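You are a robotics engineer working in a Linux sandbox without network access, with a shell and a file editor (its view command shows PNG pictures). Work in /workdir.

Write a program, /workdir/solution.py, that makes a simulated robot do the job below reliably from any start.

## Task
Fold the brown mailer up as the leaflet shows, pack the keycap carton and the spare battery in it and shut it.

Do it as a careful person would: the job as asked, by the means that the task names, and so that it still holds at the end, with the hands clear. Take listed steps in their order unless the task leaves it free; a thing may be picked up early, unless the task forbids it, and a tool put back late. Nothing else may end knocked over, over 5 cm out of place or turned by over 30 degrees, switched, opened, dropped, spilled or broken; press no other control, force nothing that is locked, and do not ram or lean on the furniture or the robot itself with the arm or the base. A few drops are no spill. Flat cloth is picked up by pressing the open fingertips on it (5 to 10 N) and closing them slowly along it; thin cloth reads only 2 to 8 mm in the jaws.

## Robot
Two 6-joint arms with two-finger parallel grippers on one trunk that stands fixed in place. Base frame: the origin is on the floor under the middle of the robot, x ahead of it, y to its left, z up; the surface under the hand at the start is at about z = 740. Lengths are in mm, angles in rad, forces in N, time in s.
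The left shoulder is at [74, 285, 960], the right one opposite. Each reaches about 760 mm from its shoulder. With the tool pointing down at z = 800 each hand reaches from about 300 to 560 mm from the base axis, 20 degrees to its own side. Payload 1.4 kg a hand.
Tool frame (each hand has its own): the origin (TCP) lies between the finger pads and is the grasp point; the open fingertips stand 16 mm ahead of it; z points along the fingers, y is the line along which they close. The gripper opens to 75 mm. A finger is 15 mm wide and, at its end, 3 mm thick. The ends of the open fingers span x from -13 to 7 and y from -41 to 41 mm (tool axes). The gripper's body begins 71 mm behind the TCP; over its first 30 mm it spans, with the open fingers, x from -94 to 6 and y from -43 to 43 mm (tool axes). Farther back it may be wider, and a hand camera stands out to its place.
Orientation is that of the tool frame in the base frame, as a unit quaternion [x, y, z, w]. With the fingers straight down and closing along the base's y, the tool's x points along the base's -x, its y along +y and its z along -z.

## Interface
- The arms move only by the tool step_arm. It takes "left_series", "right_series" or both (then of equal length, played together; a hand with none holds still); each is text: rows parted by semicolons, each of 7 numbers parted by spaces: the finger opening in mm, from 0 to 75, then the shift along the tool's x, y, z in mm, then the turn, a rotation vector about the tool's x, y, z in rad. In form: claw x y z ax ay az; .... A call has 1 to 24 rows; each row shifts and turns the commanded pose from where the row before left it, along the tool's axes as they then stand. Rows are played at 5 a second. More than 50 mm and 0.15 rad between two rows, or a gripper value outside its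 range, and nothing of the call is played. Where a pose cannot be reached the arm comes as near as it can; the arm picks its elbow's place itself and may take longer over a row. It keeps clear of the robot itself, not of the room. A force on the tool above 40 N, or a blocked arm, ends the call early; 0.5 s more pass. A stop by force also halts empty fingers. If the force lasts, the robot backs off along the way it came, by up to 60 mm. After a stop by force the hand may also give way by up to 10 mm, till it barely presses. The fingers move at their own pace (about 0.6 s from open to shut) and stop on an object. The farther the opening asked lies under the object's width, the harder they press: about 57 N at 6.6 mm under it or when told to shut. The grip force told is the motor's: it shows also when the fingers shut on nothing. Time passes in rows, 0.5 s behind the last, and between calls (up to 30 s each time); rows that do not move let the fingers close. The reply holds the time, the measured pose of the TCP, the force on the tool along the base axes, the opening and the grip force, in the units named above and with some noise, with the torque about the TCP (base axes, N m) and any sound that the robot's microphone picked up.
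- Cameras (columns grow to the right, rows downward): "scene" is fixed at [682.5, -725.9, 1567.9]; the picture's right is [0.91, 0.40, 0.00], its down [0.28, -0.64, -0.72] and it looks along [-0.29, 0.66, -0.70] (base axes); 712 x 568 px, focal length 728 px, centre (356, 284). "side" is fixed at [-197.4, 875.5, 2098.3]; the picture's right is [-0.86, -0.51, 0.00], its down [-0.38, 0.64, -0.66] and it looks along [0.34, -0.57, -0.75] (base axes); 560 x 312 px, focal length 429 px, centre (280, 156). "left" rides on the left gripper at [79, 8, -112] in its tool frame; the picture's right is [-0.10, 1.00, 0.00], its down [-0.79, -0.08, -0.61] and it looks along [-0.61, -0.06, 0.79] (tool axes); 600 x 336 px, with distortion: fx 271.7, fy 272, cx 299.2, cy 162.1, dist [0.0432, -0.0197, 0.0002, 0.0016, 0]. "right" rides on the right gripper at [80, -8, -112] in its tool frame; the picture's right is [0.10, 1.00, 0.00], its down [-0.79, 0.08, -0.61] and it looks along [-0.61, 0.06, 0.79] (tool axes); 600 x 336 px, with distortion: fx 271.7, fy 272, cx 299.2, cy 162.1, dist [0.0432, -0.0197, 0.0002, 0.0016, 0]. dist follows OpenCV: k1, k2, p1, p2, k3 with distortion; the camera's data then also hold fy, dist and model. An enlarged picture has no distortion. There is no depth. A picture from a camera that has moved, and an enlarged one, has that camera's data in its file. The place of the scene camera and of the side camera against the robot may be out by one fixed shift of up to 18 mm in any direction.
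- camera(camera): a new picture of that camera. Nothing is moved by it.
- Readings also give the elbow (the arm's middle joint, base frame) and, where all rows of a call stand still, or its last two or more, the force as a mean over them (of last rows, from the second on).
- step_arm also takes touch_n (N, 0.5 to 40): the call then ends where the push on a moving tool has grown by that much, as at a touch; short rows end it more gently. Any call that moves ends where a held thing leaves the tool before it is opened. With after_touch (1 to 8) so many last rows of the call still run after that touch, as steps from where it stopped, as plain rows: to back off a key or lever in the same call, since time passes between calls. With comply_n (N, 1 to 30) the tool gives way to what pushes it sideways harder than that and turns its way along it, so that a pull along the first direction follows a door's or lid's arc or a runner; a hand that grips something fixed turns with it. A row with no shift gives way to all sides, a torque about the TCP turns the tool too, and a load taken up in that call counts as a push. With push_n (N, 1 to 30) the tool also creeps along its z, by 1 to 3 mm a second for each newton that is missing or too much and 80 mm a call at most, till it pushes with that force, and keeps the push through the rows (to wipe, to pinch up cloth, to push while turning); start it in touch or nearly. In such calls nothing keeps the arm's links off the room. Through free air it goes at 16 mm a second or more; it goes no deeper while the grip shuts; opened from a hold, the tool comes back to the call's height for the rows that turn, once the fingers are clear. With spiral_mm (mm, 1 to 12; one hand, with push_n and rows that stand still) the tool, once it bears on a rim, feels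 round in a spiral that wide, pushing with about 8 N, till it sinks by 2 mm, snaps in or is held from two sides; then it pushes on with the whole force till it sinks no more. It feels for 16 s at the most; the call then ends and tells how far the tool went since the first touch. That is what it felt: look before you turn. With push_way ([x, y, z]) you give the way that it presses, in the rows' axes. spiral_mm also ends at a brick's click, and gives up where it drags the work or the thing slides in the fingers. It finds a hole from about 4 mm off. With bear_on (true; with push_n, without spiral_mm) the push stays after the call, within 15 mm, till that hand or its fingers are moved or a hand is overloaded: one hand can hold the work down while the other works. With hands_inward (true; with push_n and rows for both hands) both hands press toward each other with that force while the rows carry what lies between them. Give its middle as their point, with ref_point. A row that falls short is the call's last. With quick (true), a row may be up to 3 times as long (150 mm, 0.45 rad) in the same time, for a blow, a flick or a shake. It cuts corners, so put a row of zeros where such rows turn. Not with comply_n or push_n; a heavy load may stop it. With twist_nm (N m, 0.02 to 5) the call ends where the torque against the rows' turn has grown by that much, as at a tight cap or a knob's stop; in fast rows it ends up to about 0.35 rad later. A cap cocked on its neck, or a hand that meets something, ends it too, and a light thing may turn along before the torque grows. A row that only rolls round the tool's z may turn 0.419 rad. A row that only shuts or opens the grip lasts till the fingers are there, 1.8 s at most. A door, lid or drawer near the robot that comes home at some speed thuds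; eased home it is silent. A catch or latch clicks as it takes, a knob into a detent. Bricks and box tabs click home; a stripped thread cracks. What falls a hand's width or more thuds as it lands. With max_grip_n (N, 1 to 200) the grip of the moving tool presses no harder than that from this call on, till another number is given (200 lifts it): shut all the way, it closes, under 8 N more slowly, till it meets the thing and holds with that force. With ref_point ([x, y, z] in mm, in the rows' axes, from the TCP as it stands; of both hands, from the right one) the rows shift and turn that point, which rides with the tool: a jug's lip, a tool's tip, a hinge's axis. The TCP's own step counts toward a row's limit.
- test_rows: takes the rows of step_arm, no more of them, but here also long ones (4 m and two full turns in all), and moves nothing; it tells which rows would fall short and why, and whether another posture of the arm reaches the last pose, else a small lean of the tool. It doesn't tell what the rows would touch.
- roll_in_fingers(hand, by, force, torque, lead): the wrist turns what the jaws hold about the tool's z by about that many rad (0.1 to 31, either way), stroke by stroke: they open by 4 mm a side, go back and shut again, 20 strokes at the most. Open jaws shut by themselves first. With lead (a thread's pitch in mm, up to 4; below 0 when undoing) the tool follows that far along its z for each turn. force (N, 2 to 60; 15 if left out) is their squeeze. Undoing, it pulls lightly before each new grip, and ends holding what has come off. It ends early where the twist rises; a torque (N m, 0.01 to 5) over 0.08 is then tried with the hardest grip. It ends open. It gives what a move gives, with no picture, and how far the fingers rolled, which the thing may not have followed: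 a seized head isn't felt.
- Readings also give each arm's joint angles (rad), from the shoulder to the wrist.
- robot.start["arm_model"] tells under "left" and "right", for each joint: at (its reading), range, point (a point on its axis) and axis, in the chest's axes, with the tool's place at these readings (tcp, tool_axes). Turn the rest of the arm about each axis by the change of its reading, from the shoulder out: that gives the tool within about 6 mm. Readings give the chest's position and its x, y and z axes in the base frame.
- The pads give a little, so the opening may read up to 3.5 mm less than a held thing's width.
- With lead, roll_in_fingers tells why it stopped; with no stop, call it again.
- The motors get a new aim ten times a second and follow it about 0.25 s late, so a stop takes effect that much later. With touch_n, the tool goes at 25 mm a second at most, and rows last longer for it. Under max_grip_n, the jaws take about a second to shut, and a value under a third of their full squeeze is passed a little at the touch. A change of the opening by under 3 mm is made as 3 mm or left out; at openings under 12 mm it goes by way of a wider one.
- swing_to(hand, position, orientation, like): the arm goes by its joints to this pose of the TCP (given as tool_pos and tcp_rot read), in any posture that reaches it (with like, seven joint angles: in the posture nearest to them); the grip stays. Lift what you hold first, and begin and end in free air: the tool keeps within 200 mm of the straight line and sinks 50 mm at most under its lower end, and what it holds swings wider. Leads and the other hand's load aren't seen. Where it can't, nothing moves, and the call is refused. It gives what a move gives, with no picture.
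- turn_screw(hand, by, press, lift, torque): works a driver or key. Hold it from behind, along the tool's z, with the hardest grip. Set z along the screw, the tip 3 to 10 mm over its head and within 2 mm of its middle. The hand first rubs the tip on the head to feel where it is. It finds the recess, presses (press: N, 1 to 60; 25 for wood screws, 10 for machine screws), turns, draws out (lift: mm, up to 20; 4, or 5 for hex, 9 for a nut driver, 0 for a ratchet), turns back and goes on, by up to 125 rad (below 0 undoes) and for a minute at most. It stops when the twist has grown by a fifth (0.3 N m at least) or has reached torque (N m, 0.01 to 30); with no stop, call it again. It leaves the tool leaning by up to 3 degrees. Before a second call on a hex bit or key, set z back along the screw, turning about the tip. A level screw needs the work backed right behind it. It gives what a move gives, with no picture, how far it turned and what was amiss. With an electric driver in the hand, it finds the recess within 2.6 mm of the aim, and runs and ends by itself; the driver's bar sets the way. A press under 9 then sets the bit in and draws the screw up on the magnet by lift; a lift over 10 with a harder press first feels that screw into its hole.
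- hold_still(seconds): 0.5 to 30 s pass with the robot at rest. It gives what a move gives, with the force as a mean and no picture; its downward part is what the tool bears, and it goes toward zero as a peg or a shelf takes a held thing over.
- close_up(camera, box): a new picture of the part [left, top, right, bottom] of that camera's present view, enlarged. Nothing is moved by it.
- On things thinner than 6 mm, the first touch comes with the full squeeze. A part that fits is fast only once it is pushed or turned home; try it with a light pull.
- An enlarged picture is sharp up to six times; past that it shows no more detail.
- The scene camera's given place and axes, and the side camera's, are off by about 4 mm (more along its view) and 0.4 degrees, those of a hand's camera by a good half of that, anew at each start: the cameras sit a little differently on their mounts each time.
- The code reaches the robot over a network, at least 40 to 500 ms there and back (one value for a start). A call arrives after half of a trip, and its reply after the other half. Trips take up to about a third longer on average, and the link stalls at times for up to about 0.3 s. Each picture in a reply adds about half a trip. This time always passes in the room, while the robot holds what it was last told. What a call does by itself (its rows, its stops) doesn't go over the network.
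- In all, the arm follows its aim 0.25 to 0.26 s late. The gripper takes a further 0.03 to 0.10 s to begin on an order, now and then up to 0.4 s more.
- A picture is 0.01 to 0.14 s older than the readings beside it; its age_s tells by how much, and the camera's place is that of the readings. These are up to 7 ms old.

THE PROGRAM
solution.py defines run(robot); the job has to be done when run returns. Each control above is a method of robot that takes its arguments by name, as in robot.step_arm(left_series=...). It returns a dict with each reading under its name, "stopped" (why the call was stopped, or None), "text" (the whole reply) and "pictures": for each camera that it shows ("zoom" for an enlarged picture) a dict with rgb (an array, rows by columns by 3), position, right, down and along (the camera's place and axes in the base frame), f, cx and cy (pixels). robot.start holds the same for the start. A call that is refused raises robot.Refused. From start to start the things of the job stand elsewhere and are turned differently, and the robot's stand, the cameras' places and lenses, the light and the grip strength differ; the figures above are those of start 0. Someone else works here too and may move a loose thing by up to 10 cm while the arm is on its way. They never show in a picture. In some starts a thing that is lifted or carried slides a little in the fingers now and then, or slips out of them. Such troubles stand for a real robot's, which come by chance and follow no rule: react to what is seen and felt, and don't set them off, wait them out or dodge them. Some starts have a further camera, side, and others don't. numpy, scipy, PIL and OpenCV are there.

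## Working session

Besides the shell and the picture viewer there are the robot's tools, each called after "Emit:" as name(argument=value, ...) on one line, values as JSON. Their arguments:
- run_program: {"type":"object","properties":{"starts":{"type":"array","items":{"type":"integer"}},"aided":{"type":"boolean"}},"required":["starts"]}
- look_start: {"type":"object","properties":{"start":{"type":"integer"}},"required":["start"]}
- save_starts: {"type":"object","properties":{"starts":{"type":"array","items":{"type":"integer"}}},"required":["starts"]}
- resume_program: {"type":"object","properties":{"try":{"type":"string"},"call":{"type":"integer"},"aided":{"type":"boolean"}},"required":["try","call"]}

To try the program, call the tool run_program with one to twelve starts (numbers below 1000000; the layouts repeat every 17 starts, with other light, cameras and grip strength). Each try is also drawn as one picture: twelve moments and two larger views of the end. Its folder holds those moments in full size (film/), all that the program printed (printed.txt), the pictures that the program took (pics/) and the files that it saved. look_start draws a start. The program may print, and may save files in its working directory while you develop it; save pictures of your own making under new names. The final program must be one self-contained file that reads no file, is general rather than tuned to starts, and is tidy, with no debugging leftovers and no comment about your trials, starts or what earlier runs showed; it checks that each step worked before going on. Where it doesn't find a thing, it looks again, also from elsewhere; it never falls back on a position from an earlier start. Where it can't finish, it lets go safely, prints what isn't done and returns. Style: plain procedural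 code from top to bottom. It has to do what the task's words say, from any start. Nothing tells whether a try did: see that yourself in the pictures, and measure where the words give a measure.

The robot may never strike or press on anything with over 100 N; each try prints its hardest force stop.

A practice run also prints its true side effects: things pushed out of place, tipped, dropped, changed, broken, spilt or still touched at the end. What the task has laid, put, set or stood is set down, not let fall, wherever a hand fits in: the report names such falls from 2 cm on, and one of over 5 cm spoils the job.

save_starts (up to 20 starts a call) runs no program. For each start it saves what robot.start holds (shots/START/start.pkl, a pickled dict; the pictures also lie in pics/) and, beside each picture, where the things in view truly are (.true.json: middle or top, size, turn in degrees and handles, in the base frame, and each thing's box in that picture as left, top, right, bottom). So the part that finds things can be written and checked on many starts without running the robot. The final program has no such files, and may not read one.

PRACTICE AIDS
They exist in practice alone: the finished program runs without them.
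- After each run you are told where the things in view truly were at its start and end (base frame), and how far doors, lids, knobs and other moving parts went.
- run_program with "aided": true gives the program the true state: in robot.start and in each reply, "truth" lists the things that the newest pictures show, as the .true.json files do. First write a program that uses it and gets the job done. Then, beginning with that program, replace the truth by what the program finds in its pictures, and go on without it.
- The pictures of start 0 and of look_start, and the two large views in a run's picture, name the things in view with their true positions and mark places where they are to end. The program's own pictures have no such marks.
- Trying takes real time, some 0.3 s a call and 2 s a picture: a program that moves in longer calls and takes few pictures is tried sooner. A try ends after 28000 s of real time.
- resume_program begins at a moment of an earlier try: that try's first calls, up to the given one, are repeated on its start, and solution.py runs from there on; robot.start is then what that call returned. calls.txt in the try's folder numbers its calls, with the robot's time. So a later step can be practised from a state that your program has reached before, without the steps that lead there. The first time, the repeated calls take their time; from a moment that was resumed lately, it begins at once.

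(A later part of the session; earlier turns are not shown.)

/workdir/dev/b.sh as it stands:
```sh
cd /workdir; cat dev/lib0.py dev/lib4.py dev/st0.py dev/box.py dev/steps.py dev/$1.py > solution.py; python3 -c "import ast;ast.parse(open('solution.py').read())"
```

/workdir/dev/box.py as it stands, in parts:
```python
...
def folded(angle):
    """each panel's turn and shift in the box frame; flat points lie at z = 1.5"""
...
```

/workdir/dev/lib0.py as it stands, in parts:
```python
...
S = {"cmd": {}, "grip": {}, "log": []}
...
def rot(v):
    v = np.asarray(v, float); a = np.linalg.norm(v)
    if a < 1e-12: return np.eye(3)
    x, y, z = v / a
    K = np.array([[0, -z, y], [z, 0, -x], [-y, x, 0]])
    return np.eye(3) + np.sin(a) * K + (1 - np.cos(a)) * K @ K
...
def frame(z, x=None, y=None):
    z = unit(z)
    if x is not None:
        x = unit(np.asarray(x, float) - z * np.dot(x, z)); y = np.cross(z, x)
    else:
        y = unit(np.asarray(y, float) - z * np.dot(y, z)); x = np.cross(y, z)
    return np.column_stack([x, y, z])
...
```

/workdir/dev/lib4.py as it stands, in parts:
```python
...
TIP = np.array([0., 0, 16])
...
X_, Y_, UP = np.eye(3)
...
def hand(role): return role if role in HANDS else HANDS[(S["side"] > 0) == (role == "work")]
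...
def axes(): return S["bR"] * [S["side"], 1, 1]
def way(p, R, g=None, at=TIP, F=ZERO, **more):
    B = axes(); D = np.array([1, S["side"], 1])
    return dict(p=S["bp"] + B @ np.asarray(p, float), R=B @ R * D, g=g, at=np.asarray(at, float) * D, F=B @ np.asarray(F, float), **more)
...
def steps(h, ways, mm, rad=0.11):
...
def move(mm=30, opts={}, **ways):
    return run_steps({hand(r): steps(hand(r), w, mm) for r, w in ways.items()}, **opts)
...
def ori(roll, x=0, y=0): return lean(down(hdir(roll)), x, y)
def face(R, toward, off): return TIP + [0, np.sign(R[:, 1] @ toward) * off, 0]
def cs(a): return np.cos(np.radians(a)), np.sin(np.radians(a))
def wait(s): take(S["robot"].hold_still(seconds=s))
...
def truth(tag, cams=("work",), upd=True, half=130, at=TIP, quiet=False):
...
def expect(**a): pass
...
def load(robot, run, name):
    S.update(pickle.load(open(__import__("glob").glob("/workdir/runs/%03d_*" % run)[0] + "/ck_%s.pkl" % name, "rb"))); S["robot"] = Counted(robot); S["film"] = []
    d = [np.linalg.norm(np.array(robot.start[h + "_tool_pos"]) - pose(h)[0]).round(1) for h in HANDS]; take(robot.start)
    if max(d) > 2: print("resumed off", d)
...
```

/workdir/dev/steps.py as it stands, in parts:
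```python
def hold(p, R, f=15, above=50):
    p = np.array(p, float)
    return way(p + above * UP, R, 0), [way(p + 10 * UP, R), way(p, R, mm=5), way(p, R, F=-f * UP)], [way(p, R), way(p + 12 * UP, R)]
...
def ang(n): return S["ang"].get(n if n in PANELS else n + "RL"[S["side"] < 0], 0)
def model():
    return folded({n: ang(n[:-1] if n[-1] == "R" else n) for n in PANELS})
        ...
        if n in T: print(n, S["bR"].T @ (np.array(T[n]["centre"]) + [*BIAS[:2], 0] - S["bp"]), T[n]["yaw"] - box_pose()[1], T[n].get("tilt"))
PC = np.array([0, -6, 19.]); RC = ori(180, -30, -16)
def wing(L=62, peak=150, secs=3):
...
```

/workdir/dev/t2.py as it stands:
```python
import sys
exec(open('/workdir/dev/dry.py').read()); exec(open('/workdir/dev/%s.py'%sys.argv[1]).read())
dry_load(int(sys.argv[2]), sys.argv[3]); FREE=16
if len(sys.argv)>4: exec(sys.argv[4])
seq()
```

```bash
cd /workdir && python3 - <<'EOF'
s=open('dev/steps.py').read()
i=s.index('PC = np.array([0, -6, 19.])')
s=s[:i]+'''PC = np.array([0, -6, 19.]); RC = ori(180, -24, -14)
def wing(L=62, yaw=15, peak=150, secs=3):
    Q, t = model()["lid"]; c, s = cs(L); R = Q @ rot(-Y_ * np.radians(yaw)) @ frame([-s, -c, 0], [c, -s, 0]); N = Q[:, 2]
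    def P(X, z, g, F=(0, 0), s=58, **k): return way(Q @ [X, 115 + s, 1.5 + z] + t, R, g, face(R, N, g / 2), Q @ [F[0], 0, F[1]], pad=1, **k)
    def A(phi, g, f, r=40, skew=0, **k):
        c, s = cs(phi); c2, s2 = cs(phi + skew); d = 4 if phi < 60 else 1.5
        return P(76.7 + r * c + d * s, r * s - d * c, g, (-f * s2, f * c2), **k)
    def both(*W):
        W = [dict(w, n=w.get("n", 4)) for w in W]
        move(work=W, hold=[way(PC, RC, F=-(axes().T @ w["F"]) * [.8, .8, 0] - 17 * UP, n=w["n"]) for w in W])
    move(work=[P(175, 10, 50, s=90), P(160, -20, 50, s=75), P(117, -20, 50, mm=15)]); truth("behind wing", upd=False)
    expect(wing=15); both(A(0, 50, .5, n=2), A(18, 50, 3.3, skew=10)); truth("wing 18", ("work", "scene"), upd=False)
    expect(wing=50); both(A(50, 50, 3.8, skew=10)); truth("wing 50", upd=False)
    expect(wing=90); both(A(90, 54, 3.8)); truth("wing 90", upd=False)
    expect(wing=120); both(A(120, 50, 4, skew=-20)); truth("wing 120", upd=False)
    g = 52 * cs(peak - yaw)[1] + 3; c, s = cs(peak)
    expect(wing=peak); both(P(43, 33, g + 4, (-3.5, -1)), P(76.7 + 52 * c - 7, 52 * s - .5, g, (-1.5, 0), n=3)); truth("wing peak", ("work", "scene"), upd=False)
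    wait(secs)
    expect(wing=120); both(P(45, 44, 56), P(75, 54, 62, n=3)); expect(wing=90); move(work=[P(110, 58, 62), P(165, 50, 62, s=85)]); truth("wing rest", ("work", "scene"))
def wings(**k):
    for side in (1, -1):
        S["side"] = side; h0, h1, h2 = hold(PC, RC, 17, 75)
        move(hold=[way([-150, -25, 110], RC, 0), h0] + h1, work=[way([200, 0, 130], ori(0, 35, -5), 50)])
        wing(**k)
        move(hold=h2 + [h0, way([-150, -25, 110], RC, 0)], work=[way([200, 0, 130], ori(0, 35, -5), 0)])
'''
open('dev/steps.py','w').write(s)
EOF
for k in "L=62,yaw=15" "L=50,yaw=20" "L=72,yaw=20"; do echo $k; python3 dev/t2.py e25 59 283 "seq=lambda:(S['ang'].update(lid=-18.6),wings($k))" | head -24; done
```

```text
L=62,yaw=15
  line 189 rows 24    dq8.3/16.9l   
  line 177 rows 12       r:wingR 7@11
[behind wing]
  line 176 rows 6    dq8.1/16.6l   r:wingR 0@5
[wing 18]
  line 176 rows 4       r:wingR 2@3
[wing 50]
  line 176 rows 4  gap36@3     r:wingR 4@3
[wing 90]
  line 176 rows 4  gap30@3     r:wingR 5@3 r:lid 8@3
[wing 120]
  line 176 rows 7  gap23@6 CMD41@6    r:wingR -1@6 r:lid -1@6 r:tuck -0@6
[wing peak]
  line 176 rows 7  gap17@4 CMD40@0 dq8.3/16.9l   r:wingR -0@0 r:lid -0@0 r:tuck 0@0
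  line 185 rows 5  gap41@0     
[wing rest]
  line 191 rows 15       
  line 189 rows 19    dq8.3/16.7r   
  line 177 rows 12       l:wingL 7@11
[behind wing]
  line 176 rows 6    dq8.1/16.5r   l:wingL 0@5
[wing 18]
  line 176 rows 4       l:wingL 2@3
[wing 50]
L=50,yaw=20
  line 189 rows 24    dq8.3/16.9l   
  line 177 rows 11       r:wingR 5@10
[behind wing]
  line 176 rows 6    dq8.1/16.6l   r:wingR -1@5
[wing 18]
  line 176 rows 4       r:wingR -0@3
[wing 50]
  line 176 rows 4  gap35@3     r:wingR 0@3
[wing 90]
  line 176 rows 4  gap29@3 CMD45@3    r:wingR 1@3 r:lid 7@3 r:tuck 8@3
[wing 120]
  line 176 rows 7  gap24@4 CMD41@6    r:tuck -1@6 r:lid -0@6 r:wingR -0@6
[wing peak]
  line 176 rows 7  gap17@4 CMD40@0 dq8.3/16.9l   r:tuck -1@0 r:lid -1@0 r:wingR -1@0
  line 185 rows 5  gap40@0     
[wing rest]
  line 191 rows 15       
  line 189 rows 19    dq8.3/16.7r   
  line 177 rows 11       l:wingL 4@10
[behind wing]
  line 176 rows 6    dq8.1/16.5r   l:wingL -1@5
[wing 18]
  line 176 rows 4       l:wingL -0@3
[wing 50]
L=72,yaw=20
  line 189 rows 24    dq8.3/16.9l   
  line 177 rows 13       r:wingR 6@12
[behind wing]
  line 176 rows 6    dq8.1/16.6l   r:wingR -1@5
[wing 18]
  line 176 rows 4       r:wingR 3@3
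[wing 50]
  line 176 rows 4  gap36@3     r:wingR 7@3
[wing 90]
  line 176 rows 4  gap29@3     r:wingR 8@3
[wing 120]
  line 176 rows 7  gap18@6 CMD41@6    r:lid -1@6 r:wingR -1@6 r:tuck -0@6
[wing peak]
  line 176 rows 7  gap17@2 CMD41@0 dq8.3/16.9l   r:wingR -1@0 r:lid -0@0 r:tuck 0@0
  line 185 rows 5  gap41@0     
[wing rest]
  line 191 rows 15       
  line 189 rows 19    dq8.3/16.7r   
  line 177 rows 13       l:wingL 5@12
[behind wing]
  line 176 rows 6    dq8.1/16.5r   l:wingL -1@5
[wing 18]
  line 176 rows 4       l:wingL 3@3
[wing 50]
```

```bash
cd /workdir && sed -i 's/PC = np.array(\[0, -6, 19.\]); RC = ori(180, -24, -14)/PC = np.array([-6, -8, 19.]); RC = ori(180, -30, -16)/; s/def wing(L=62/def wing(L=66/' dev/steps.py && python3 dev/t2.py e25 59 283 | head -34 && sh dev/b.sh e25
```

```text
  line 189 rows 23    dq10.4/19.0l   l:front 8@18
  line 177 rows 13       r:wingR 8@12
[behind wing]
  line 176 rows 6    dq10.2/18.7l   r:wingR -1@5 l:front 8@0
[wing 18]
  line 176 rows 4       r:wingR 3@3 l:front 8@0
[wing 50]
  line 176 rows 4       r:wingR 6@3 l:front 8@0
[wing 90]
  line 176 rows 4  gap44@3  dq8.0/16.1l   r:wingR 7@3 l:front 8@0 r:lid 8@3
[wing 120]
  line 176 rows 7  gap38@6  dq9.3/17.5l   r:lid -1@6 r:wingR -0@6 r:tuck -0@6 l:front 8@0
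[wing peak]
  line 176 rows 7  gap32@2  dq10.4/19.0l   r:wingR -0@0 r:tuck -0@0 r:lid -0@0 l:front 8@0
  line 185 rows 5       
[wing rest]
  line 191 rows 14       l:front 8@0
  line 189 rows 17    dq10.4/18.9r   r:front 8@12
  line 177 rows 13       l:wingL 7@12
[behind wing]
  line 176 rows 6    dq10.2/18.6r   l:wingL -1@5 r:front 8@0
[wing 18]
  line 176 rows 4       l:wingL 3@3 r:front 8@0
[wing 50]
  line 176 rows 4       l:wingL 6@3 r:front 8@0
[wing 90]
  line 176 rows 4  gap44@3     l:wingL 7@3 r:front 8@0 l:lid 8@3
[wing 120]
  line 176 rows 7  gap38@6  dq9.3/17.4r   l:lid -1@6 l:wingL -0@6 l:tuck -0@6 r:front 8@0
[wing peak]
  line 176 rows 7  gap32@2  dq10.4/18.9r   l:wingL -0@0 l:tuck -0@0 l:lid -0@0 r:front 8@0
  line 185 rows 5       
[wing rest]
  line 191 rows 14       r:front 8@0
```

Emit:
resume_program(try="059_start0", call=283, aided=true)

```text
start 0: the program ran to its end; ended at 544 s after 42 calls; force stops 0; side effects: none; picture: runs/060_start0/film.png
truly, at the start (base frame, mm): brown mailer middle [357.0, -96.0, 741.0], turned -88.0 degrees; keycap carton middle [335.0, -398.0, 748.0], turned -5.0 degrees; brown mailer inside top [361.0, -96.0, 743.0], turned -88.0 degrees; spare battery middle [322.0, 237.0, 749.0], turned -27.0 degrees; brown mailer left front ear middle [271.0, 10.0, 741.0], turned to -0.0 degrees (shut 90.0, open 0.0); brown mailer left outer wall middle [354.0, 23.0, 741.0], turned to -0.0 degrees (shut 90.0, open 0.0); brown mailer left wall top middle [353.0, 56.0, 741.0], turned to 0.0 degrees (shut 90.0, open 0.0); brown mailer left inner wall middle [352.0, 90.0, 741.0], turned to 0.0 degrees (shut 90.0, open 0.0); brown mailer front wall middle [273.0, -99.0, 741.0], turned to 0.0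 degrees (shut 90.0, open 0.0); brown mailer left back ear middle [437.0, 15.0, 741.0], turned to 0.0 degrees (shut 90.0, open 0.0); brown mailer back wall middle [442.0, -94.0, 741.0], turned to -0.0 degrees (shut 90.0, open 0.0); brown mailer right front ear middle [277.0, -207.0, 741.0], turned to -0.0 degrees (shut 90.0, open 0.0); brown mailer left lid wing middle [522.0, 8.0, 741.0], turned to 0.0 degrees (shut 90.0, open 0.0); brown mailer right outer wall middle [360.0, -215.0, 741.0], turned to -0.0 degrees (shut 90.0, open 0.0); brown mailer lid middle [524.0, -92.0, 741.0], turned to -0.0 degrees (shut 90.0, open 0.0); brown mailer right back ear middle [443.0, -203.0, 741.0], turned to 0.0 degrees (shut 90.0, open 0.0)
truly, at the end (base frame, mm): brown mailer middle [381.0, -3.0, 741.0], turned -90.0 degrees; keycap carton middle [385.0, -32.0, 751.0], turned 89.0 degrees; spare battery middle [383.0, 43.0, 752.0], turned 1.0 degrees; brown mailer right lid wing middle [411.0, -82.0, 854.0], turned to 85.6 degrees (shut 90.0, open 0.0); brown mailer right wall top middle [382.0, -89.0, 803.0], turned to 88.9 degrees (shut 90.0, open 0.0); brown mailer right front ear middle [352.0, -89.0, 770.0], turned to 89.5 degrees (shut 90.0, open 0.0); brown mailer right outer wall middle [382.0, -92.0, 772.0], turned to 89.6 degrees (shut 90.0, open 0.0); brown mailer left lid wing middle [430.0, 96.0, 855.0], turned to 4.8 degrees (shut 90.0, open 0.0); brown mailer right inner wall middle [382.0, -85.0, 773.0], turned to 90.5 degrees (shut 90.0, open 0.0); brown mailer right back ear middle [412.0, -88.0, 770.0], turned to 89.5 degrees (shut 90.0, open 0.0); brown mailer left wall top middle [381.0, 82.0, 803.0], turned to 82.2 degrees (shut 90.0, open 0.0);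 brown mailer left outer wall middle [381.0, 85.0, 772.0], turned to 89.6 degrees (shut 90.0, open 0.0); brown mailer left inner wall middle [381.0, 78.0, 773.0], turned to 97.0 degrees (shut 90.0, open 0.0); brown mailer left back ear middle [410.0, 82.0, 770.0], turned to 89.5 degrees (shut 90.0, open 0.0); brown mailer left front ear middle [351.0, 82.0, 770.0], turned to 89.5 degrees (shut 90.0, open 0.0); brown mailer lid middle [432.0, -3.0, 855.0], turned to 1.3 degrees (shut 90.0, open 0.0)
truly, parts that move: brown mailer left front ear turns from 90 (shut) to 0 (open) degrees: -0 at the start, -0 to 95.9 on the way, 89.5 at the end; brown mailer left outer wall turns from 90 (shut) to 0 (open) degrees: -0 at the start, -0 to 90.5 on the way, 89.6 at the end; brown mailer left wall top turns from 90 (shut) to 0 (open) degrees: 0 at the start, 0 to 95.7 on the way, 82.2 at the end; brown mailer left inner wall turns from 90 (shut) to 0 (open) degrees: 0 at the start, 0 to 109.7 on the way, 97 at the end; brown mailer front wall turns from 90 (shut) to 0 (open) degrees: 0 at the start, 0 to 90.5 on the way, 90.4 at the end; brown mailer left back ear turns from 90 (shut) to 0 (open) degrees: 0 at the start, 0 to 94.5 on the way, 89.5 at the end; brown mailer back wall turns from 90 (shut) to 0 (open) degrees: -0 at the start, -0 to 91.3 on the way, 91 at the end; brown mailer right front ear turns from 90 (shut) to 0 (open) degrees: -0 at the start, -0 to 89.5 on the way, 89.5 at the end
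[behind wing t=494 #286] box [0 0 0] +0  | H -10 -10 18 (1 -0 -18 |21|) W 124 114 101 (-0.1 0.0 -0.0)
[wing 18 t=496 #289] box [0 0 0] +0 back=91 lid=-10 wingR=19 | H -8 -6 21 (3 2 -18 |18|) W 120 77 108 (-1.3 -1.1 1.3)
[wing 50 t=498 #291] box [0 0 0] +0 wingR=45 | H -5 -8 21 (4 1 -18 |16|) W 109 63 116 (-1.4 -1.8 1.4)
[wing 90 t=499 #293] box [0 0 0] +0 lid=-19 wingR=97 | H -6 -10 20 (3 -1 -17 |20|) W 79 59 126 (-2.4 1.0 -0.2)
[wing 120 t=501 #295] box [0 0 0] +0 back=90 lid=-24 wingR=121 | H -6 -10 19 (3 -1 -17 |20|) W 58 64 128 (-1.7 0.5 -0.9)
[wing peak t=503 #298] box [0 0 0] +0 lid=-19 wingR=149 | H -7 -8 19 (2 -0 -17 |21|) W 28 68 122 (-0.9 -0.1 -0.2)
[wing rest t=511 #303] box [0 0 0] +0 wingR=86 | H -10 -8 18 (0 -1 -17 |20|) W 174 64 148 (-0.3 0.2 0.1)
[behind wing t=522 #307] box [0 0 0] +0  | H -10 -15 20 (1 1 -20 |21|) W 122 114 99 (0.9 -0.7 0.5)
[wing 18 t=524 #310] box [0 0 0] +0 back=91 wingL=17 lid=-10 | H -9 -10 22 (3 3 -21 |17|) W 119 77 107 (-0.4 -1.9 1.5)
[wing 50 t=526 #312] box [0 0 0] +0 wingL=15 lid=3 | H -6 -12 22 (4 3 -21 |16|) W 108 70 116 (-1.3 -2.0 1.4)
[wing 90 t=528 #314] box [0 0 0] +0 wingL=10 lid=14 | H -6 -13 21 (4 1 -20 |21|) W 78 65 127 (0.0 -2.0 -0.2)
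[wing 120 t=530 #316] box [0 0 0] +0 wingL=6 | H -6 -13 21 (4 1 -20 |20|) W 57 70 130 (-1.1 -0.6 -0.9)
[wing peak t=532 #319] box [0 0 0] +0 tuck=-2 | H -9 -12 21 (2 1 -20 |21|) W 29 74 124 (-1.3 -0.8 -0.8)
  #321 TEXT the right forearm leant on something, up to 7 N
  #322 TEXT the right forearm leant on something, up to 8 N
[wing rest t=540 #324] box [-1  0  0] +0 wingL=5 | H -9 -11 21 (1 1 -19 |20|) W 172 64 145 (0.8 -1.1 0.9)
  #325 TEXT the right forearm leant on something, up to 5 N
```

```bash
cd /workdir && python3 - <<'EOF'
s=open('dev/steps.py').read()
i=s.index('def wing(L=66'); j=s.index('def wings(')
s=s[:i]+'''def wing(L=68, peak=151, secs=3):
    Q, t = model()["lid"]; c, s = cs(L); R0 = frame([-s, -c, 0], [c, -s, 0])
    def P(X, z, g, F=(0, 0), s=44, yaw=15, back=0, **k):
        R = Q @ rot(-Y_ * np.radians(yaw)) @ rot(-X_ * np.radians(back)) @ R0
        return way(Q @ [X, 115 + s, 1.5 + z] + t, R, g, face(R, Q[:, 2], g / 2), Q @ [F[0], 0, F[1]], pad=1, **k)
    def A(phi, g, f, d, r=40, skew=0, **k):
        c, s = cs(phi); c2, s2 = cs(phi + skew)
        return P(76.7 + r * c + d * s, r * s - d * c, g, (-f * s2, f * c2), **k)
    def both(*W):
        W = [dict(w, n=w.get("n", 4)) for w in W]
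        move(work=W, hold=[way(PC, RC, F=-(axes().T @ w["F"]) * [.8, .8, 0] - 17 * UP, n=w["n"]) for w in W])
    o = dict(yaw=30, back=12)
    move(work=[P(175, 10, 50, s=90, yaw=30), P(160, -15, 50, s=65, **o), P(122, -22, 50, mm=15, **o)]); truth("behind wing", upd=False)
    expect(wing=15); both(A(0, 50, 1, 11, r=43, skew=45, n=2, **o), A(18, 50, 4, 4, skew=40, **o)); truth("wing 18", ("work", "scene"), upd=False)
    expect(wing=35); both(A(35, 50, 4.2, 3, skew=30, **o)); truth("wing 35", upd=False)
    expect(wing=55); both(A(55, 50, 4, 3, skew=20, yaw=25, back=8)); truth("wing 55", upd=False)
    expect(wing=90); both(A(90, 54, 3.8, 1.5)); truth("wing 90", upd=False)
    expect(wing=120); both(A(120, 50, 4, 1.5, skew=-20, s=48)); truth("wing 120", upd=False)
    g = 52 * cs(peak - 15)[1] + 3; c, s = cs(peak)
    expect(wing=peak); both(P(43, 33, g + 4, (-3.5, -1), s=52), P(76.7 + 52 * c - 7, 52 * s - .5, g, (-1.5, 0), s=55, n=3)); truth("wing peak", ("work", "scene"), upd=False)
    wait(secs)
    expect(wing=120); both(P(45, 44, 56, s=55), P(75, 54, 62, s=55, n=3)); expect(wing=90); move(work=[P(110, 58, 62, s=58), P(165, 50, 62, s=85)]); truth("wing rest", ("work", "scene"))
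'''+s[j:]
s=s.replace("def wings(**k):\n    for side in (1, -1):","def wings(sides=(1, -1), **k):\n    for side in sides:")
open('dev/steps.py','w').write(s)
EOF
python3 dev/t2.py e25 59 283 | head -24 && sh dev/b.sh e25
```

```text
  line 193 rows 23    dq10.4/19.0l   l:front 8@18
  line 180 rows 13       r:wingR 10@12
[behind wing]
  line 178 rows 6    dq9.8/18.3l   r:wingR -0@4 l:front 8@0
[wing 18]
  line 178 rows 4       r:wingR 0@3 l:front 8@0
[wing 35]
  line 178 rows 4       r:wingR 3@3 l:front 8@0
[wing 55]
  line 178 rows 4       r:wingR 6@3 l:front 8@0
[wing 90]
  line 178 rows 4  gap44@3  dq8.0/16.1l   r:wingR 8@3 l:front 8@0 r:lid 9@3
[wing 120]
  line 178 rows 7  gap37@6  dq9.3/17.5l   r:tuck -1@6 r:wingR -0@6 r:lid -0@6 l:front 8@0
[wing peak]
  line 178 rows 7  gap32@2  dq10.4/19.0l   r:wingR -1@0 r:lid -0@0 r:tuck 0@0 l:front 8@0
  line 189 rows 5       
[wing rest]
  line 195 rows 14       l:front 8@0
  line 193 rows 17    dq10.4/18.9r   r:front 8@12
  line 180 rows 13       l:wingL 9@12
[behind wing]
  line 178 rows 6    dq9.8/18.1r   l:wingL -0@4 r:front 8@0
[wing 18]
```

Emit:
resume_program(try="059_start0", call=283, aided=true)

```text
start 0: the program ran to its end; ended at 548 s after 46 calls; force stops 0; side effects: none; picture: runs/061_start0/film.png
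truly, at the start (base frame, mm): brown mailer middle [357.0, -96.0, 741.0], turned -88.0 degrees; keycap carton middle [335.0, -398.0, 748.0], turned -5.0 degrees; brown mailer inside top [361.0, -96.0, 743.0], turned -88.0 degrees; spare battery middle [322.0, 237.0, 749.0], turned -27.0 degrees; brown mailer left front ear middle [271.0, 10.0, 741.0], turned to -0.0 degrees (shut 90.0, open 0.0); brown mailer left outer wall middle [354.0, 23.0, 741.0], turned to -0.0 degrees (shut 90.0, open 0.0); brown mailer left wall top middle [353.0, 56.0, 741.0], turned to 0.0 degrees (shut 90.0, open 0.0); brown mailer left inner wall middle [352.0, 90.0, 741.0], turned to 0.0 degrees (shut 90.0, open 0.0); brown mailer front wall middle [273.0, -99.0, 741.0], turned to 0.0 degrees (shut 90.0, open 0.0); brown mailer left back ear middle [437.0, 15.0, 741.0], turned to 0.0 degrees (shut 90.0, open 0.0); brown mailer back wall middle [442.0, -94.0, 741.0], turned to -0.0 degrees (shut 90.0, open 0.0); brown mailer right front ear middle [277.0, -207.0, 741.0], turned to -0.0 degrees (shut 90.0, open 0.0); brown mailer left lid wing middle [522.0, 8.0, 741.0], turned to 0.0 degrees (shut 90.0, open 0.0); brown mailer right outer wall middle [360.0, -215.0, 741.0], turned to -0.0 degrees (shut 90.0, open 0.0); brown mailer lid middle [524.0, -92.0, 741.0], turned to -0.0 degrees (shut 90.0, open 0.0); brown mailer right back ear middle [443.0, -203.0, 741.0], turned to 0.0 degrees (shut 90.0, open 0.0)
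truly, at the end (base frame, mm): brown mailer middle [381.0, -4.0, 741.0], turned -90.0 degrees; keycap carton middle [384.0, -33.0, 751.0], turned 89.0 degrees; brown mailer inside top [385.0, -4.0, 743.0], turned -90.0 degrees; spare battery middle [383.0, 43.0, 752.0], turned 1.0 degrees; brown mailer right wall top middle [381.0, -89.0, 803.0], turned to 89.0 degrees (shut 90.0, open 0.0); brown mailer right lid wing middle [433.0, -82.0, 860.0], turned to 86.0 degrees (shut 90.0, open 0.0); brown mailer right front ear middle [351.0, -89.0, 770.0], turned to 89.5 degrees (shut 90.0, open 0.0); brown mailer right outer wall middle [381.0, -92.0, 772.0], turned to 89.5 degrees (shut 90.0, open 0.0); brown mailer right inner wall middle [381.0, -85.0, 773.0], turned to 90.3 degrees (shut 90.0, open 0.0); brown mailer right back ear middle [412.0, -89.0, 771.0], turned to 89.5 degrees (shut 90.0, open 0.0); brown mailer left lid wing middle [433.0, 76.0, 860.0], turned to 84.0 degrees (shut 90.0, open 0.0); brown mailer left wall top middle [381.0, 81.0, 803.0], turned to 82.2 degrees (shut 90.0, open 0.0); brown mailer left outer wall middle [381.0, 85.0, 772.0], turned to 89.6 degrees (shut 90.0, open 0.0); brown mailer left inner wall middle [381.0, 78.0, 773.0], turned to 97.1 degrees (shut 90.0, open 0.0); brown mailer left back ear middle [411.0, 81.0, 771.0], turned to 89.5 degrees (shut 90.0, open 0.0); brown mailer left front ear middle [351.0, 81.0, 770.0], turned to 89.5 degrees (shut 90.0, open 0.0)
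truly, parts that move: brown mailer left front ear turns from 90 (shut) to 0 (open) degrees: -0 at the start, -0 to 89.5 on the way, 89.5 at the end; brown mailer left outer wall turns from 90 (shut) to 0 (open) degrees: -0 at the start, -0 to 89.6 on the way, 89.6 at the end; brown mailer left wall top turns from 90 (shut) to 0 (open) degrees: 0 at the start, 0 to 82.2 on the way, 82.2 at the end; brown mailer left inner wall turns from 90 (shut) to 0 (open) degrees: 0 at the start, 0 to 97.1 on the way, 97.1 at the end; brown mailer front wall turns from 90 (shut) to 0 (open) degrees: 0 at the start, 0 to 90.5 on the way, 90.4 at the end; brown mailer left back ear turns from 90 (shut) to 0 (open) degrees: 0 at the start, 0 to 89.5 on the way, 89.5 at the end; brown mailer back wall turns from 90 (shut) to 0 (open) degrees: -0 at the start, -0 to 90.9 on the way, 89.8 at the end; brown mailer right front ear turns from 90 (shut) to 0 (open) degrees: -0 at the start, -0 to 89.5 on the way, 89.5 at the end
[behind wing t=494 #286] box [0 0 0] +0  | H -10 -10 18 (1 -0 -18 |21|) W 135 107 84 (-0.2 0.2 -0.0)
[wing 18 t=496 #289] box [0 0 0] +0 back=91 lid=-15 wingR=26 | H -5 -8 21 (4 2 -18 |18|) W 124 71 91 (-2.1 -1.0 1.1)
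[wing 35 t=498 #291] box [0 0 0] +0 wingR=44 | H -4 -8 21 (4 1 -18 |16|) W 117 61 97 (-1.3 -1.1 1.7)
[wing 55 t=499 #293] box [0 0 0] +0 wingR=55 | H -5 -9 20 (4 1 -17 |17|) W 110 58 102 (-2.0 -1.1 1.4)
[wing 90 t=501 #295] box [0 0 0] +0 lid=-18 wingR=96 | H -5 -10 20 (3 -1 -17 |21|) W 81 54 111 (-1.9 0.2 0.5)
[wing 120 t=502 #297] box [0 0 0] +0 lid=-23 wingR=121 | H -5 -10 20 (3 -1 -17 |20|) W 58 57 117 (-1.6 0.8 -0.9)
[wing peak t=505 #300] box [0 0 0] +0 lid=-20 wingR=150 | H -7 -8 19 (2 -1 -17 |20|) W 30 67 117 (-1.4 -0.1 -0.1)
[wing rest t=513 #305] box [0 0 0] +0 wingR=86 | H -9 -8 18 (0 -1 -17 |20|) W 174 63 149 (-0.2 -0.2 0.0)
[behind wing t=524 #309] box [0 0 0] +0  | H -11 -14 19 (1 1 -20 |21|) W 133 106 83 (1.4 -1.2 0.5)
[wing 18 t=526 #312] box [0 0 0] +0 wingL=28 | H -5 -12 22 (4 3 -20 |16|) W 122 69 89 (-1.1 -1.1 1.8)
[wing 35 t=528 #314] box [0 0 0] +0 wingL=44 | H -5 -12 23 (4 3 -20 |16|) W 116 61 94 (0.5 -2.6 2.6)
[wing 55 t=530 #316] box [0 0 0] +0 wingL=55 | H -5 -12 22 (4 2 -20 |17|) W 109 58 98 (-0.8 -1.9 2.3)
[wing 90 t=531 #318] box [0 0 0] +0 wingL=102 | H -5 -13 21 (4 1 -20 |21|) W 78 54 111 (-0.7 -0.1 0.5)
[wing 120 t=533 #320] box [0 0 0] +0 wingL=126 lid=-23 | H -5 -14 21 (4 1 -20 |20|) W 56 58 114 (-0.0 0.3 0.4)
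[wing peak t=536 #323] box [0 0 0] +0 wingL=147 lid=-21 | H -8 -12 20 (2 1 -19 |21|) W 27 67 116 (-0.7 0.2 0.3)
[wing rest t=544 #328] box [0 0 0] +0  | H -9 -12 19 (0 0 -19 |20|) W 172 64 147 (1.2 -0.7 1.3)
```

```bash
cd /workdir && sed -i 's/def wing(L=68, peak=151/def wing(L=68, peak=156/' dev/steps.py && cat >> dev/steps.py <<'EOF'
def tuck_fold(L=55, end=(102, 90)):
    c, s = cs(L); R0 = frame([-s, -c, 0], [c, -s, 0]); b0 = 90 - ang("lid")
    def P(psi, beta, g, f=0, back=0, out=0, turn=None, **k):
        T = folded(dict(back=90, lid=90 - beta, tuck=psi)); Q, t = T["tuck"]; Ql = T["lid"][0]; R = Q @ rot(X_ * np.radians(turn or 0)) @ R0
        tip = Q @ ([45, 220 + 22, 1.5] - out * R0[:, 2]) + t; crease = Q @ [45, 220, 1.5] + t
        return way(crease, R, g, TIP + R.T @ (crease - tip), Ql @ [0, -f, -back], **k)
    move(work=[P(0, b0, 50, out=90, turn=25), P(0, b0, 50, out=0, turn=18, mm=15)]); truth("round tuck", upd=False)
    expect(tuck=15); move(work=[P(15, b0, 0, n=5), P(15, b0, 0, n=3)]); truth("pinched", upd=False); print("width", S["r"][hand("work") + "_grip_width"])
    for psi, beta in ((45, b0), (75, b0), (end[0], b0), end):
        expect(tuck=psi, lid=90 - beta); move(work=[P(psi, beta, 0, 7, 1.5 if beta == b0 else 0, n=6)]); truth("tuck %d" % psi, upd=False)
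    wait(2)
    expect(tuck=70); move(work=[P(85, end[1] + 5, 0, n=4), P(72, end[1] + 8, 40, n=4), P(72, end[1] + 8, 40, out=70)]); expect(tuck=55); truth("tuck rest", ("work", "scene"))
EOF
cat > dev/e26.py <<'EOF'
def seq(**k):
    S["side"] = 1; S["ang"].update(lid=-20, wingL=84, wingR=86)
    move(hold=[way([-200, -25, 130], RC, 0)], work=[way([200, 0, 200], ori(0, 40, -10), 50)])
    tuck_fold(**k)
def main(robot):
    load(robot, 61, 328); 
    h0, h1, h2 = hold(PC, RC, 17, 75); move(hold=h2 + [h0, way([-150, -25, 110], RC, 0)], work=[way([200, 0, 130], ori(0, 35, -5), 0)])
    seq()
EOF
for k in "L=55" "L=35" "L=70" "L=55,end=(102,75)"; do echo $k; python3 dev/t2.py e26 61 328 "h0, h1, h2 = hold(PC, RC, 17, 75); move(hold=h2 + [h0, way([-150, -25, 110], RC, 0)], work=[way([200, 0, 130], ori(0, 35, -5), 0)]); s0=seq; seq=lambda:s0($k)" | grep -v '^\['; done
```

```text
L=55
  line 1 rows 14       r:front 8@0
  line 3 rows 4       
  line 202 rows 12       
  line 203 rows 8       r:tuck -1@4
width 0.0
  line 205 rows 6       r:tuck -1@5
  line 205 rows 6    dq10.4/16.4r   r:tuck -1@5
UNREACHABLE right [ 45.   89.9 161.2] 9 [0.47, 0.59, 2.64, -1.54, 1.09, -1.5]
  line 205 rows 6 r-lim0.20(j3)   dq11.3/16.8r  x195 r:tuck -1@5 r:wingR -1@5
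UNREACHABLE right [ 45.4  83.2 155.8] 39 [0.48, 0.64, 2.66, -1.54, 1.1, -1.53]
UNREACHABLE right [ 45.3  77.3 158.1] 82 [0.49, 0.7, 2.7, -1.54, 1.11, -1.56]
UNREACHABLE right [ 45.2  71.5 160.5] 129 [0.5, 0.75, 2.76, -1.54, 1.12, -1.59]
UNREACHABLE right [ 45.2  65.7 162.8] 185 [0.51, 0.8, 2.84, -1.54, 1.13, -1.62]
UNREACHABLE right [ 45.1  59.8 165.2] 253 [0.52, 0.84, 2.98, -1.54, 1.14, -1.66]
UNREACHABLE right [ 45.   54.  167.5] 307 [0.53, 0.91, 3.05, -1.54, 1.14, -1.69]
  line 205 rows 6 r-lim-0.00(j2)   dq11.2/16.4r z9 x90 r:wingR -1@0 r:topR -0@2 r:lid -0@0 r:innerR 0@2 r:outerR 2@2 r:tuck 2@0 r:front 8@2
  line 207 rows 11 r-lim0.01(j2)     x107 r:tuck -1@4 r:wingR 2@2
L=35
  line 1 rows 14       r:front 8@0
  line 3 rows 4       
  line 202 rows 12       
  line 203 rows 8       r:tuck -1@4
width 0.0
  line 205 rows 6       r:tuck -1@5
  line 205 rows 6    dq10.2/15.3r   r:tuck -1@5
  line 205 rows 6 r-lim0.23(j3)   dq11.0/15.0r  x169 r:tuck -1@5 r:wingR 1@5
UNREACHABLE right [ 45.   83.9 162.2] 30 [0.72, 0.63, 2.64, -1.54, 1.68, -1.52]
UNREACHABLE right [ 45.   77.9 163.3] 75 [0.73, 0.7, 2.68, -1.54, 1.7, -1.55]
UNREACHABLE right [ 45.   72.  164.3] 126 [0.75, 0.76, 2.73, -1.54, 1.72, -1.59]
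UNREACHABLE right [ 45.   66.  165.4] 185 [0.76, 0.83, 2.81, -1.54, 1.73, -1.64]
UNREACHABLE right [ 45.   60.  166.4] 260 [0.77, 0.88, 2.95, -1.54, 1.74, -1.68]
UNREACHABLE right [ 45.   54.  167.5] 325 [0.78, 0.96, 3.05, -1.54, 1.74, -1.72]
  line 205 rows 6 r-lim-0.00(j2)   dq10.8/14.7r z-0 x73 r:tuck -1@0 r:wingR -0@0 r:lid 3@0 r:front 4@2 r:innerR 6@2 r:topR 6@2 r:outerR 6@2
  line 207 rows 11 r-lim0.01(j2)     x88 r:tuck 0@4 r:wingR 7@2
L=70
  line 1 rows 14       r:front 8@0
  line 3 rows 4       
  line 202 rows 12       
  line 203 rows 8       r:tuck -1@4
width 0.0
  line 205 rows 6       r:tuck -1@5
  line 205 rows 6       r:tuck -1@5
  line 205 rows 6 r-lim0.17(j3)   dq9.9/16.1r   r:wingR -1@5 r:tuck -1@5
UNREACHABLE right [ 45.   83.9 161.7] 27 [0.32, 0.68, 2.57, -1.54, 0.68, -1.53]
UNREACHABLE right [ 45.   77.9 162.8] 56 [0.33, 0.72, 2.6, -1.54, 0.69, -1.56]
UNREACHABLE right [ 45.   71.9 164. ] 87 [0.34, 0.75, 2.63, -1.54, 0.7, -1.59]
UNREACHABLE right [ 45.   66.  165.2] 120 [0.34, 0.79, 2.68, -1.54, 0.7, -1.62]
UNREACHABLE right [ 45.   60.  166.3] 157 [0.35, 0.83, 2.73, -1.54, 0.71, -1.65]
UNREACHABLE right [ 45.   54.  167.5] 199 [0.36, 0.87, 2.8, -1.54, 0.71, -1.69]
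  line 205 rows 6 r-lim0.15(j3)   dq9.9/15.9r z22 x152 r:wingR -1@0 r:lid -1@0 r:outerR -1@4 r:front -1@5 r:topR -1@4 r:tuck -0@0 r:innerR -0@4 r:fearR -0@5
UNREACHABLE right [ 45.   63.2 167.1] 3 [0.35, 0.56, 2.65, -1.54, 0.7, -1.48]
  line 207 rows 11 r-lim0.04(j3)     x163 r:tuck -1@4 r:wingR -1@2 r:topR 1@0 r:innerR 3@0 r:outerR 4@0
L=55,end=(102,75)
  line 1 rows 14       r:front 8@0
  line 3 rows 4       
  line 202 rows 12       
  line 203 rows 8       r:tuck -1@4
width 0.0
  line 205 rows 6       r:tuck -1@5
  line 205 rows 6    dq10.4/16.4r   r:tuck -1@5
UNREACHABLE right [ 45.   89.9 161.2] 9 [0.47, 0.59, 2.64, -1.54, 1.09, -1.5]
  line 205 rows 6 r-lim0.20(j3)   dq11.3/16.8r  x195 r:tuck -1@5 r:wingR -1@5
UNREACHABLE right [ 45.4  78.6 155.2] 72 [0.49, 0.69, 2.69, -1.54, 1.11, -1.55]
UNREACHABLE right [ 45.3  68.3 156.9] 159 [0.51, 0.79, 2.8, -1.54, 1.13, -1.61]
UNREACHABLE right [ 45.2  57.9 158.7] 279 [0.52, 0.87, 3.04, -1.54, 1.14, -1.66]
UNREACHABLE right [ 45.2  47.5 160.4] 361 [0.54, 1.06, 3.05, -1.54, 1.15, -1.72]
UNREACHABLE right [ 45.1  37.2 162.2] 623 [-1.3, 1.94, 3.05, -1.17, 1.11, -2.06]
UNREACHABLE right [ 45.   26.8 163.9] 432 [-2.58, 2.06, 3.03, -1.54, 3.11, 0.18]
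  line 205 rows 6 r-lim-0.05(j3)   dq10.9/15.8r z-53 x-178 r:wingR -1@0 r:lid 0@0 r:tuck 4@0
  line 207 rows 23 r-lim-0.04(j3)    z1 x-178 
```

```bash
cd /workdir && python3 - <<'EOF'
s=open('dev/steps.py').read()
i=s.index('def tuck_fold(')
s=s[:i]+'''def tuck_fold(L=66, peak=96):
    c, s = cs(L); R0 = frame([-s, -c, 0], [c, -s, 0]); b0 = 90 - ang("lid")
    def P(psi, beta, g, f=0, back=0, out=0, turn=0, **k):
        T = folded(dict(back=90, lid=90 - beta, tuck=psi)); Q, t = T["tuck"]; Ql = T["lid"][0]; R = Q @ rot(X_ * np.radians(turn)) @ R0
        tip = Q @ ([45, 220 + 24, 1.5] - out * R0[:, 2]) + t; crease = Q @ [45, 220, 1.5] + t
        return way(crease, R, g, TIP + Q.T[[]].sum() + (Q @ R0).T @ (crease - tip), Ql @ [0, -f, -back], **k)
    move(work=[P(0, b0, 50, out=90, turn=15), P(0, b0, 50, out=0, turn=8, mm=15)]); truth("round tuck", upd=False)
    expect(tuck=8); move(work=[P(8, b0, 0, n=5), P(8, b0, 0, n=3)]); truth("pinched", upd=False); print("width", S["r"][hand("work") + "_grip_width"])
    for psi, beta, back in ((25, b0, 1.5), (60, b0, 1.5), (peak, b0 + 2, 1.5)):
        expect(tuck=psi, lid=90 - beta); move(work=[P(psi, beta, 0, 6, back, n=6)]); truth("tuck %d" % psi, upd=False)
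    wait(2)
    expect(tuck=60); move(work=[P(70, b0, 0, 2, n=5), P(58, b0, 40, n=4), P(58, b0, 40, out=70)]); expect(tuck=50); truth("tuck rest", ("work", "scene"))
def shut():
    R = ori(0, 20, 0); b0 = 90 - ang("lid"); p0 = ang("tuck")
    def V(beta, psi, r=42, mt=.2, ml=.21, up=0, g=None, dy=0, **k):
        c, s = cs(beta); c2, s2 = cs(beta - psi); C = np.array([12, 54 - 105 * c, 62.5 + 105 * s]); nt = np.array([0, s2, c2]); nl = np.array([0, s, c])
        p = C + r * np.array([0, -c2, s2]) + 1.5 * nt; sr = min(105, (p[2] - 62.5 - 1.5 * c) / s); gap = 54 - sr * c + 1.5 * s - p[1]
        g = g or min(75, gap); nf = mt / r * 1000; nr = max(0, ml - nf * (r + 105 * cs(psi)[0]) / 1000) / sr * 1000
        return way(p + [0, dy, up], R, g, face(R, -Y_, g / 2) + [6.5, 0, 0], -nf * nt - nr * nl, pad=1, **k)
    move(work=[V(b0, p0, mt=0, ml=0, up=45, g=56), V(b0, p0, mt=0, ml=0, up=8, g=56, dy=4, mm=15)]); truth("over tuck", upd=False)
    for w in (V(b0, 78, mt=.1, ml=0, g=56), V(b0 - 3, 104, mt=.2, ml=0, g=54), V(98, 110), V(80, 108), V(60, 106), V(46, 110), V(37, 116, 43), V(29, 113, 39, mt=.15)):
        move(mm=10, work=[w]); truth("down", ("hold", "work"), upd=False, at=w["at"])
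    Rr = lambda Y, beta, f, **k: way([12, Y, 64 + (54 - Y) * np.tan(np.radians(beta))], R, 75, face(R, Y_, 37.5) + [6.5, 0, 0], -f * np.array([0, *cs(beta)[::-1]]), pad=1, **k)
    for w in (Rr(22, 20, 6), Rr(10, 10, 5), Rr(-10, 0, 6), Rr(-10, 0, 10)):
        move(mm=6, work=[w]); truth("shut", ("hold", "work"), upd=False, at=w["at"])
    wait(5); move(work=[Rr(-10, 0, 0), Rr(-10, 30, 0, mm=10)]); truth("free", ("hold", "work")); wait(10); truth("end", ("hold", "work", "scene"))
'''
s=s.replace("TIP + Q.T[[]].sum() + ","TIP + ")
open('dev/steps.py','w').write(s)
EOF
cat > dev/e26.py <<'EOF'
def seq(**k):
    h0, h1, h2 = hold(PC, RC, 17, 75); move(hold=h2 + [h0, way([-150, -25, 110], RC, 0)], work=[way([200, 0, 130], ori(0, 35, -5), 0)])
    S["side"] = 1; S["ang"].update(lid=-20, wingL=84, wingR=86)
    move(hold=[way([-200, -10, 110], ori(180, -25, 0), 75)], work=[way([200, 0, 200], ori(0, 40, -10), 50)])
    tuck_fold(**k)
    move(work=[way([120, 20, 250], ori(0, 30, -10), 50)])
    shut()
def main(robot):
    load(robot, 61, 328); seq()
EOF
python3 dev/t2.py e26 61 328 | grep -v '^\['; sh dev/b.sh e26
```

```text
  line 2 rows 14       r:front 8@0
  line 4 rows 4       
  line 202 rows 11       
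  line 203 rows 8       r:tuck -1@4
width 0.0
  line 205 rows 6       r:tuck -1@5
  line 205 rows 6       r:tuck -1@5
  line 205 rows 6       r:tuck -1@5 r:wingR 3@5
  line 207 rows 12       r:tuck -0@4 r:wingR 6@0
  line 6 rows 8       
UNREACHABLE right [ 34.5  59.1 242.7] 26 [0.53, 0.93, 0.36, 1.54, 1.26, -0.99]
UNREACHABLE right [ 12.   74.9 242.6] 40 [0.56, 0.8, 0.68, 1.32, 1.28, -0.97]
UNREACHABLE right [ 12.3  76.3 215.9] 19 [0.56, 1.03, 0.29, 1.54, 1.28, -0.97]
UNREACHABLE right [ 12.   78.9 205.6] 47 [0.56, 0.9, 0.68, 1.34, 1.28, -0.97]
  line 215 rows 7 r-lim0.19(j3)      r:tuck -0@6
  line 217 rows 2 r-lim0.11(j3)      r:tuck 2@0
  line 217 rows 3 r-lim0.18(j3)      
  line 217 rows 3       r:tuck -1@2
  line 217 rows 4       r:tuck -1@0
  line 217 rows 4       r:tuck 7@0
  line 217 rows 3       
  line 217 rows 2       
  line 217 rows 1       
  line 220 rows 2       
  line 220 rows 3       
  line 220 rows 4       
  line 220 rows 1       
  line 221 rows 7       
```

```bash
cd /workdir && sed -i 's/    R = ori(0, 20, 0); b0 = 90 - ang("lid"); p0/    R = ori(0, 45, -3); b0 = 90 - ang("lid"); p0/; s/C = np.array(\[12, 54/C = np.array([25, 54/; s/way(\[12, Y, 64/way([25, Y, 64/' dev/steps.py && sed -i 's/way(\[120, 20, 250\], ori(0, 30, -10), 50)/way([110, 30, 240], ori(0, 50, -15), 50)/' dev/e26.py && python3 dev/t2.py e26 61 328 | grep -v '^\[' | tail -17; sh dev/b.sh e26
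```

```text
  line 205 rows 6       r:tuck -1@5 r:wingR 3@5
  line 207 rows 12       r:tuck -0@4 r:wingR 6@0
  line 6 rows 6       
  line 215 rows 7       r:tuck 9@6
  line 217 rows 3       r:tuck 0@0
  line 217 rows 3       
  line 217 rows 3       r:tuck -1@2
  line 217 rows 4       r:tuck -1@0
  line 217 rows 4       
  line 217 rows 3       r:wingR 1@2
  line 217 rows 2       r:wingR -0@1
  line 217 rows 1       r:wingR -1@0
  line 220 rows 2       r:wingR -0@0
  line 220 rows 3       r:wingR -0@0
  line 220 rows 4       r:wingR -1@0
  line 220 rows 1       
  line 221 rows 7       
```

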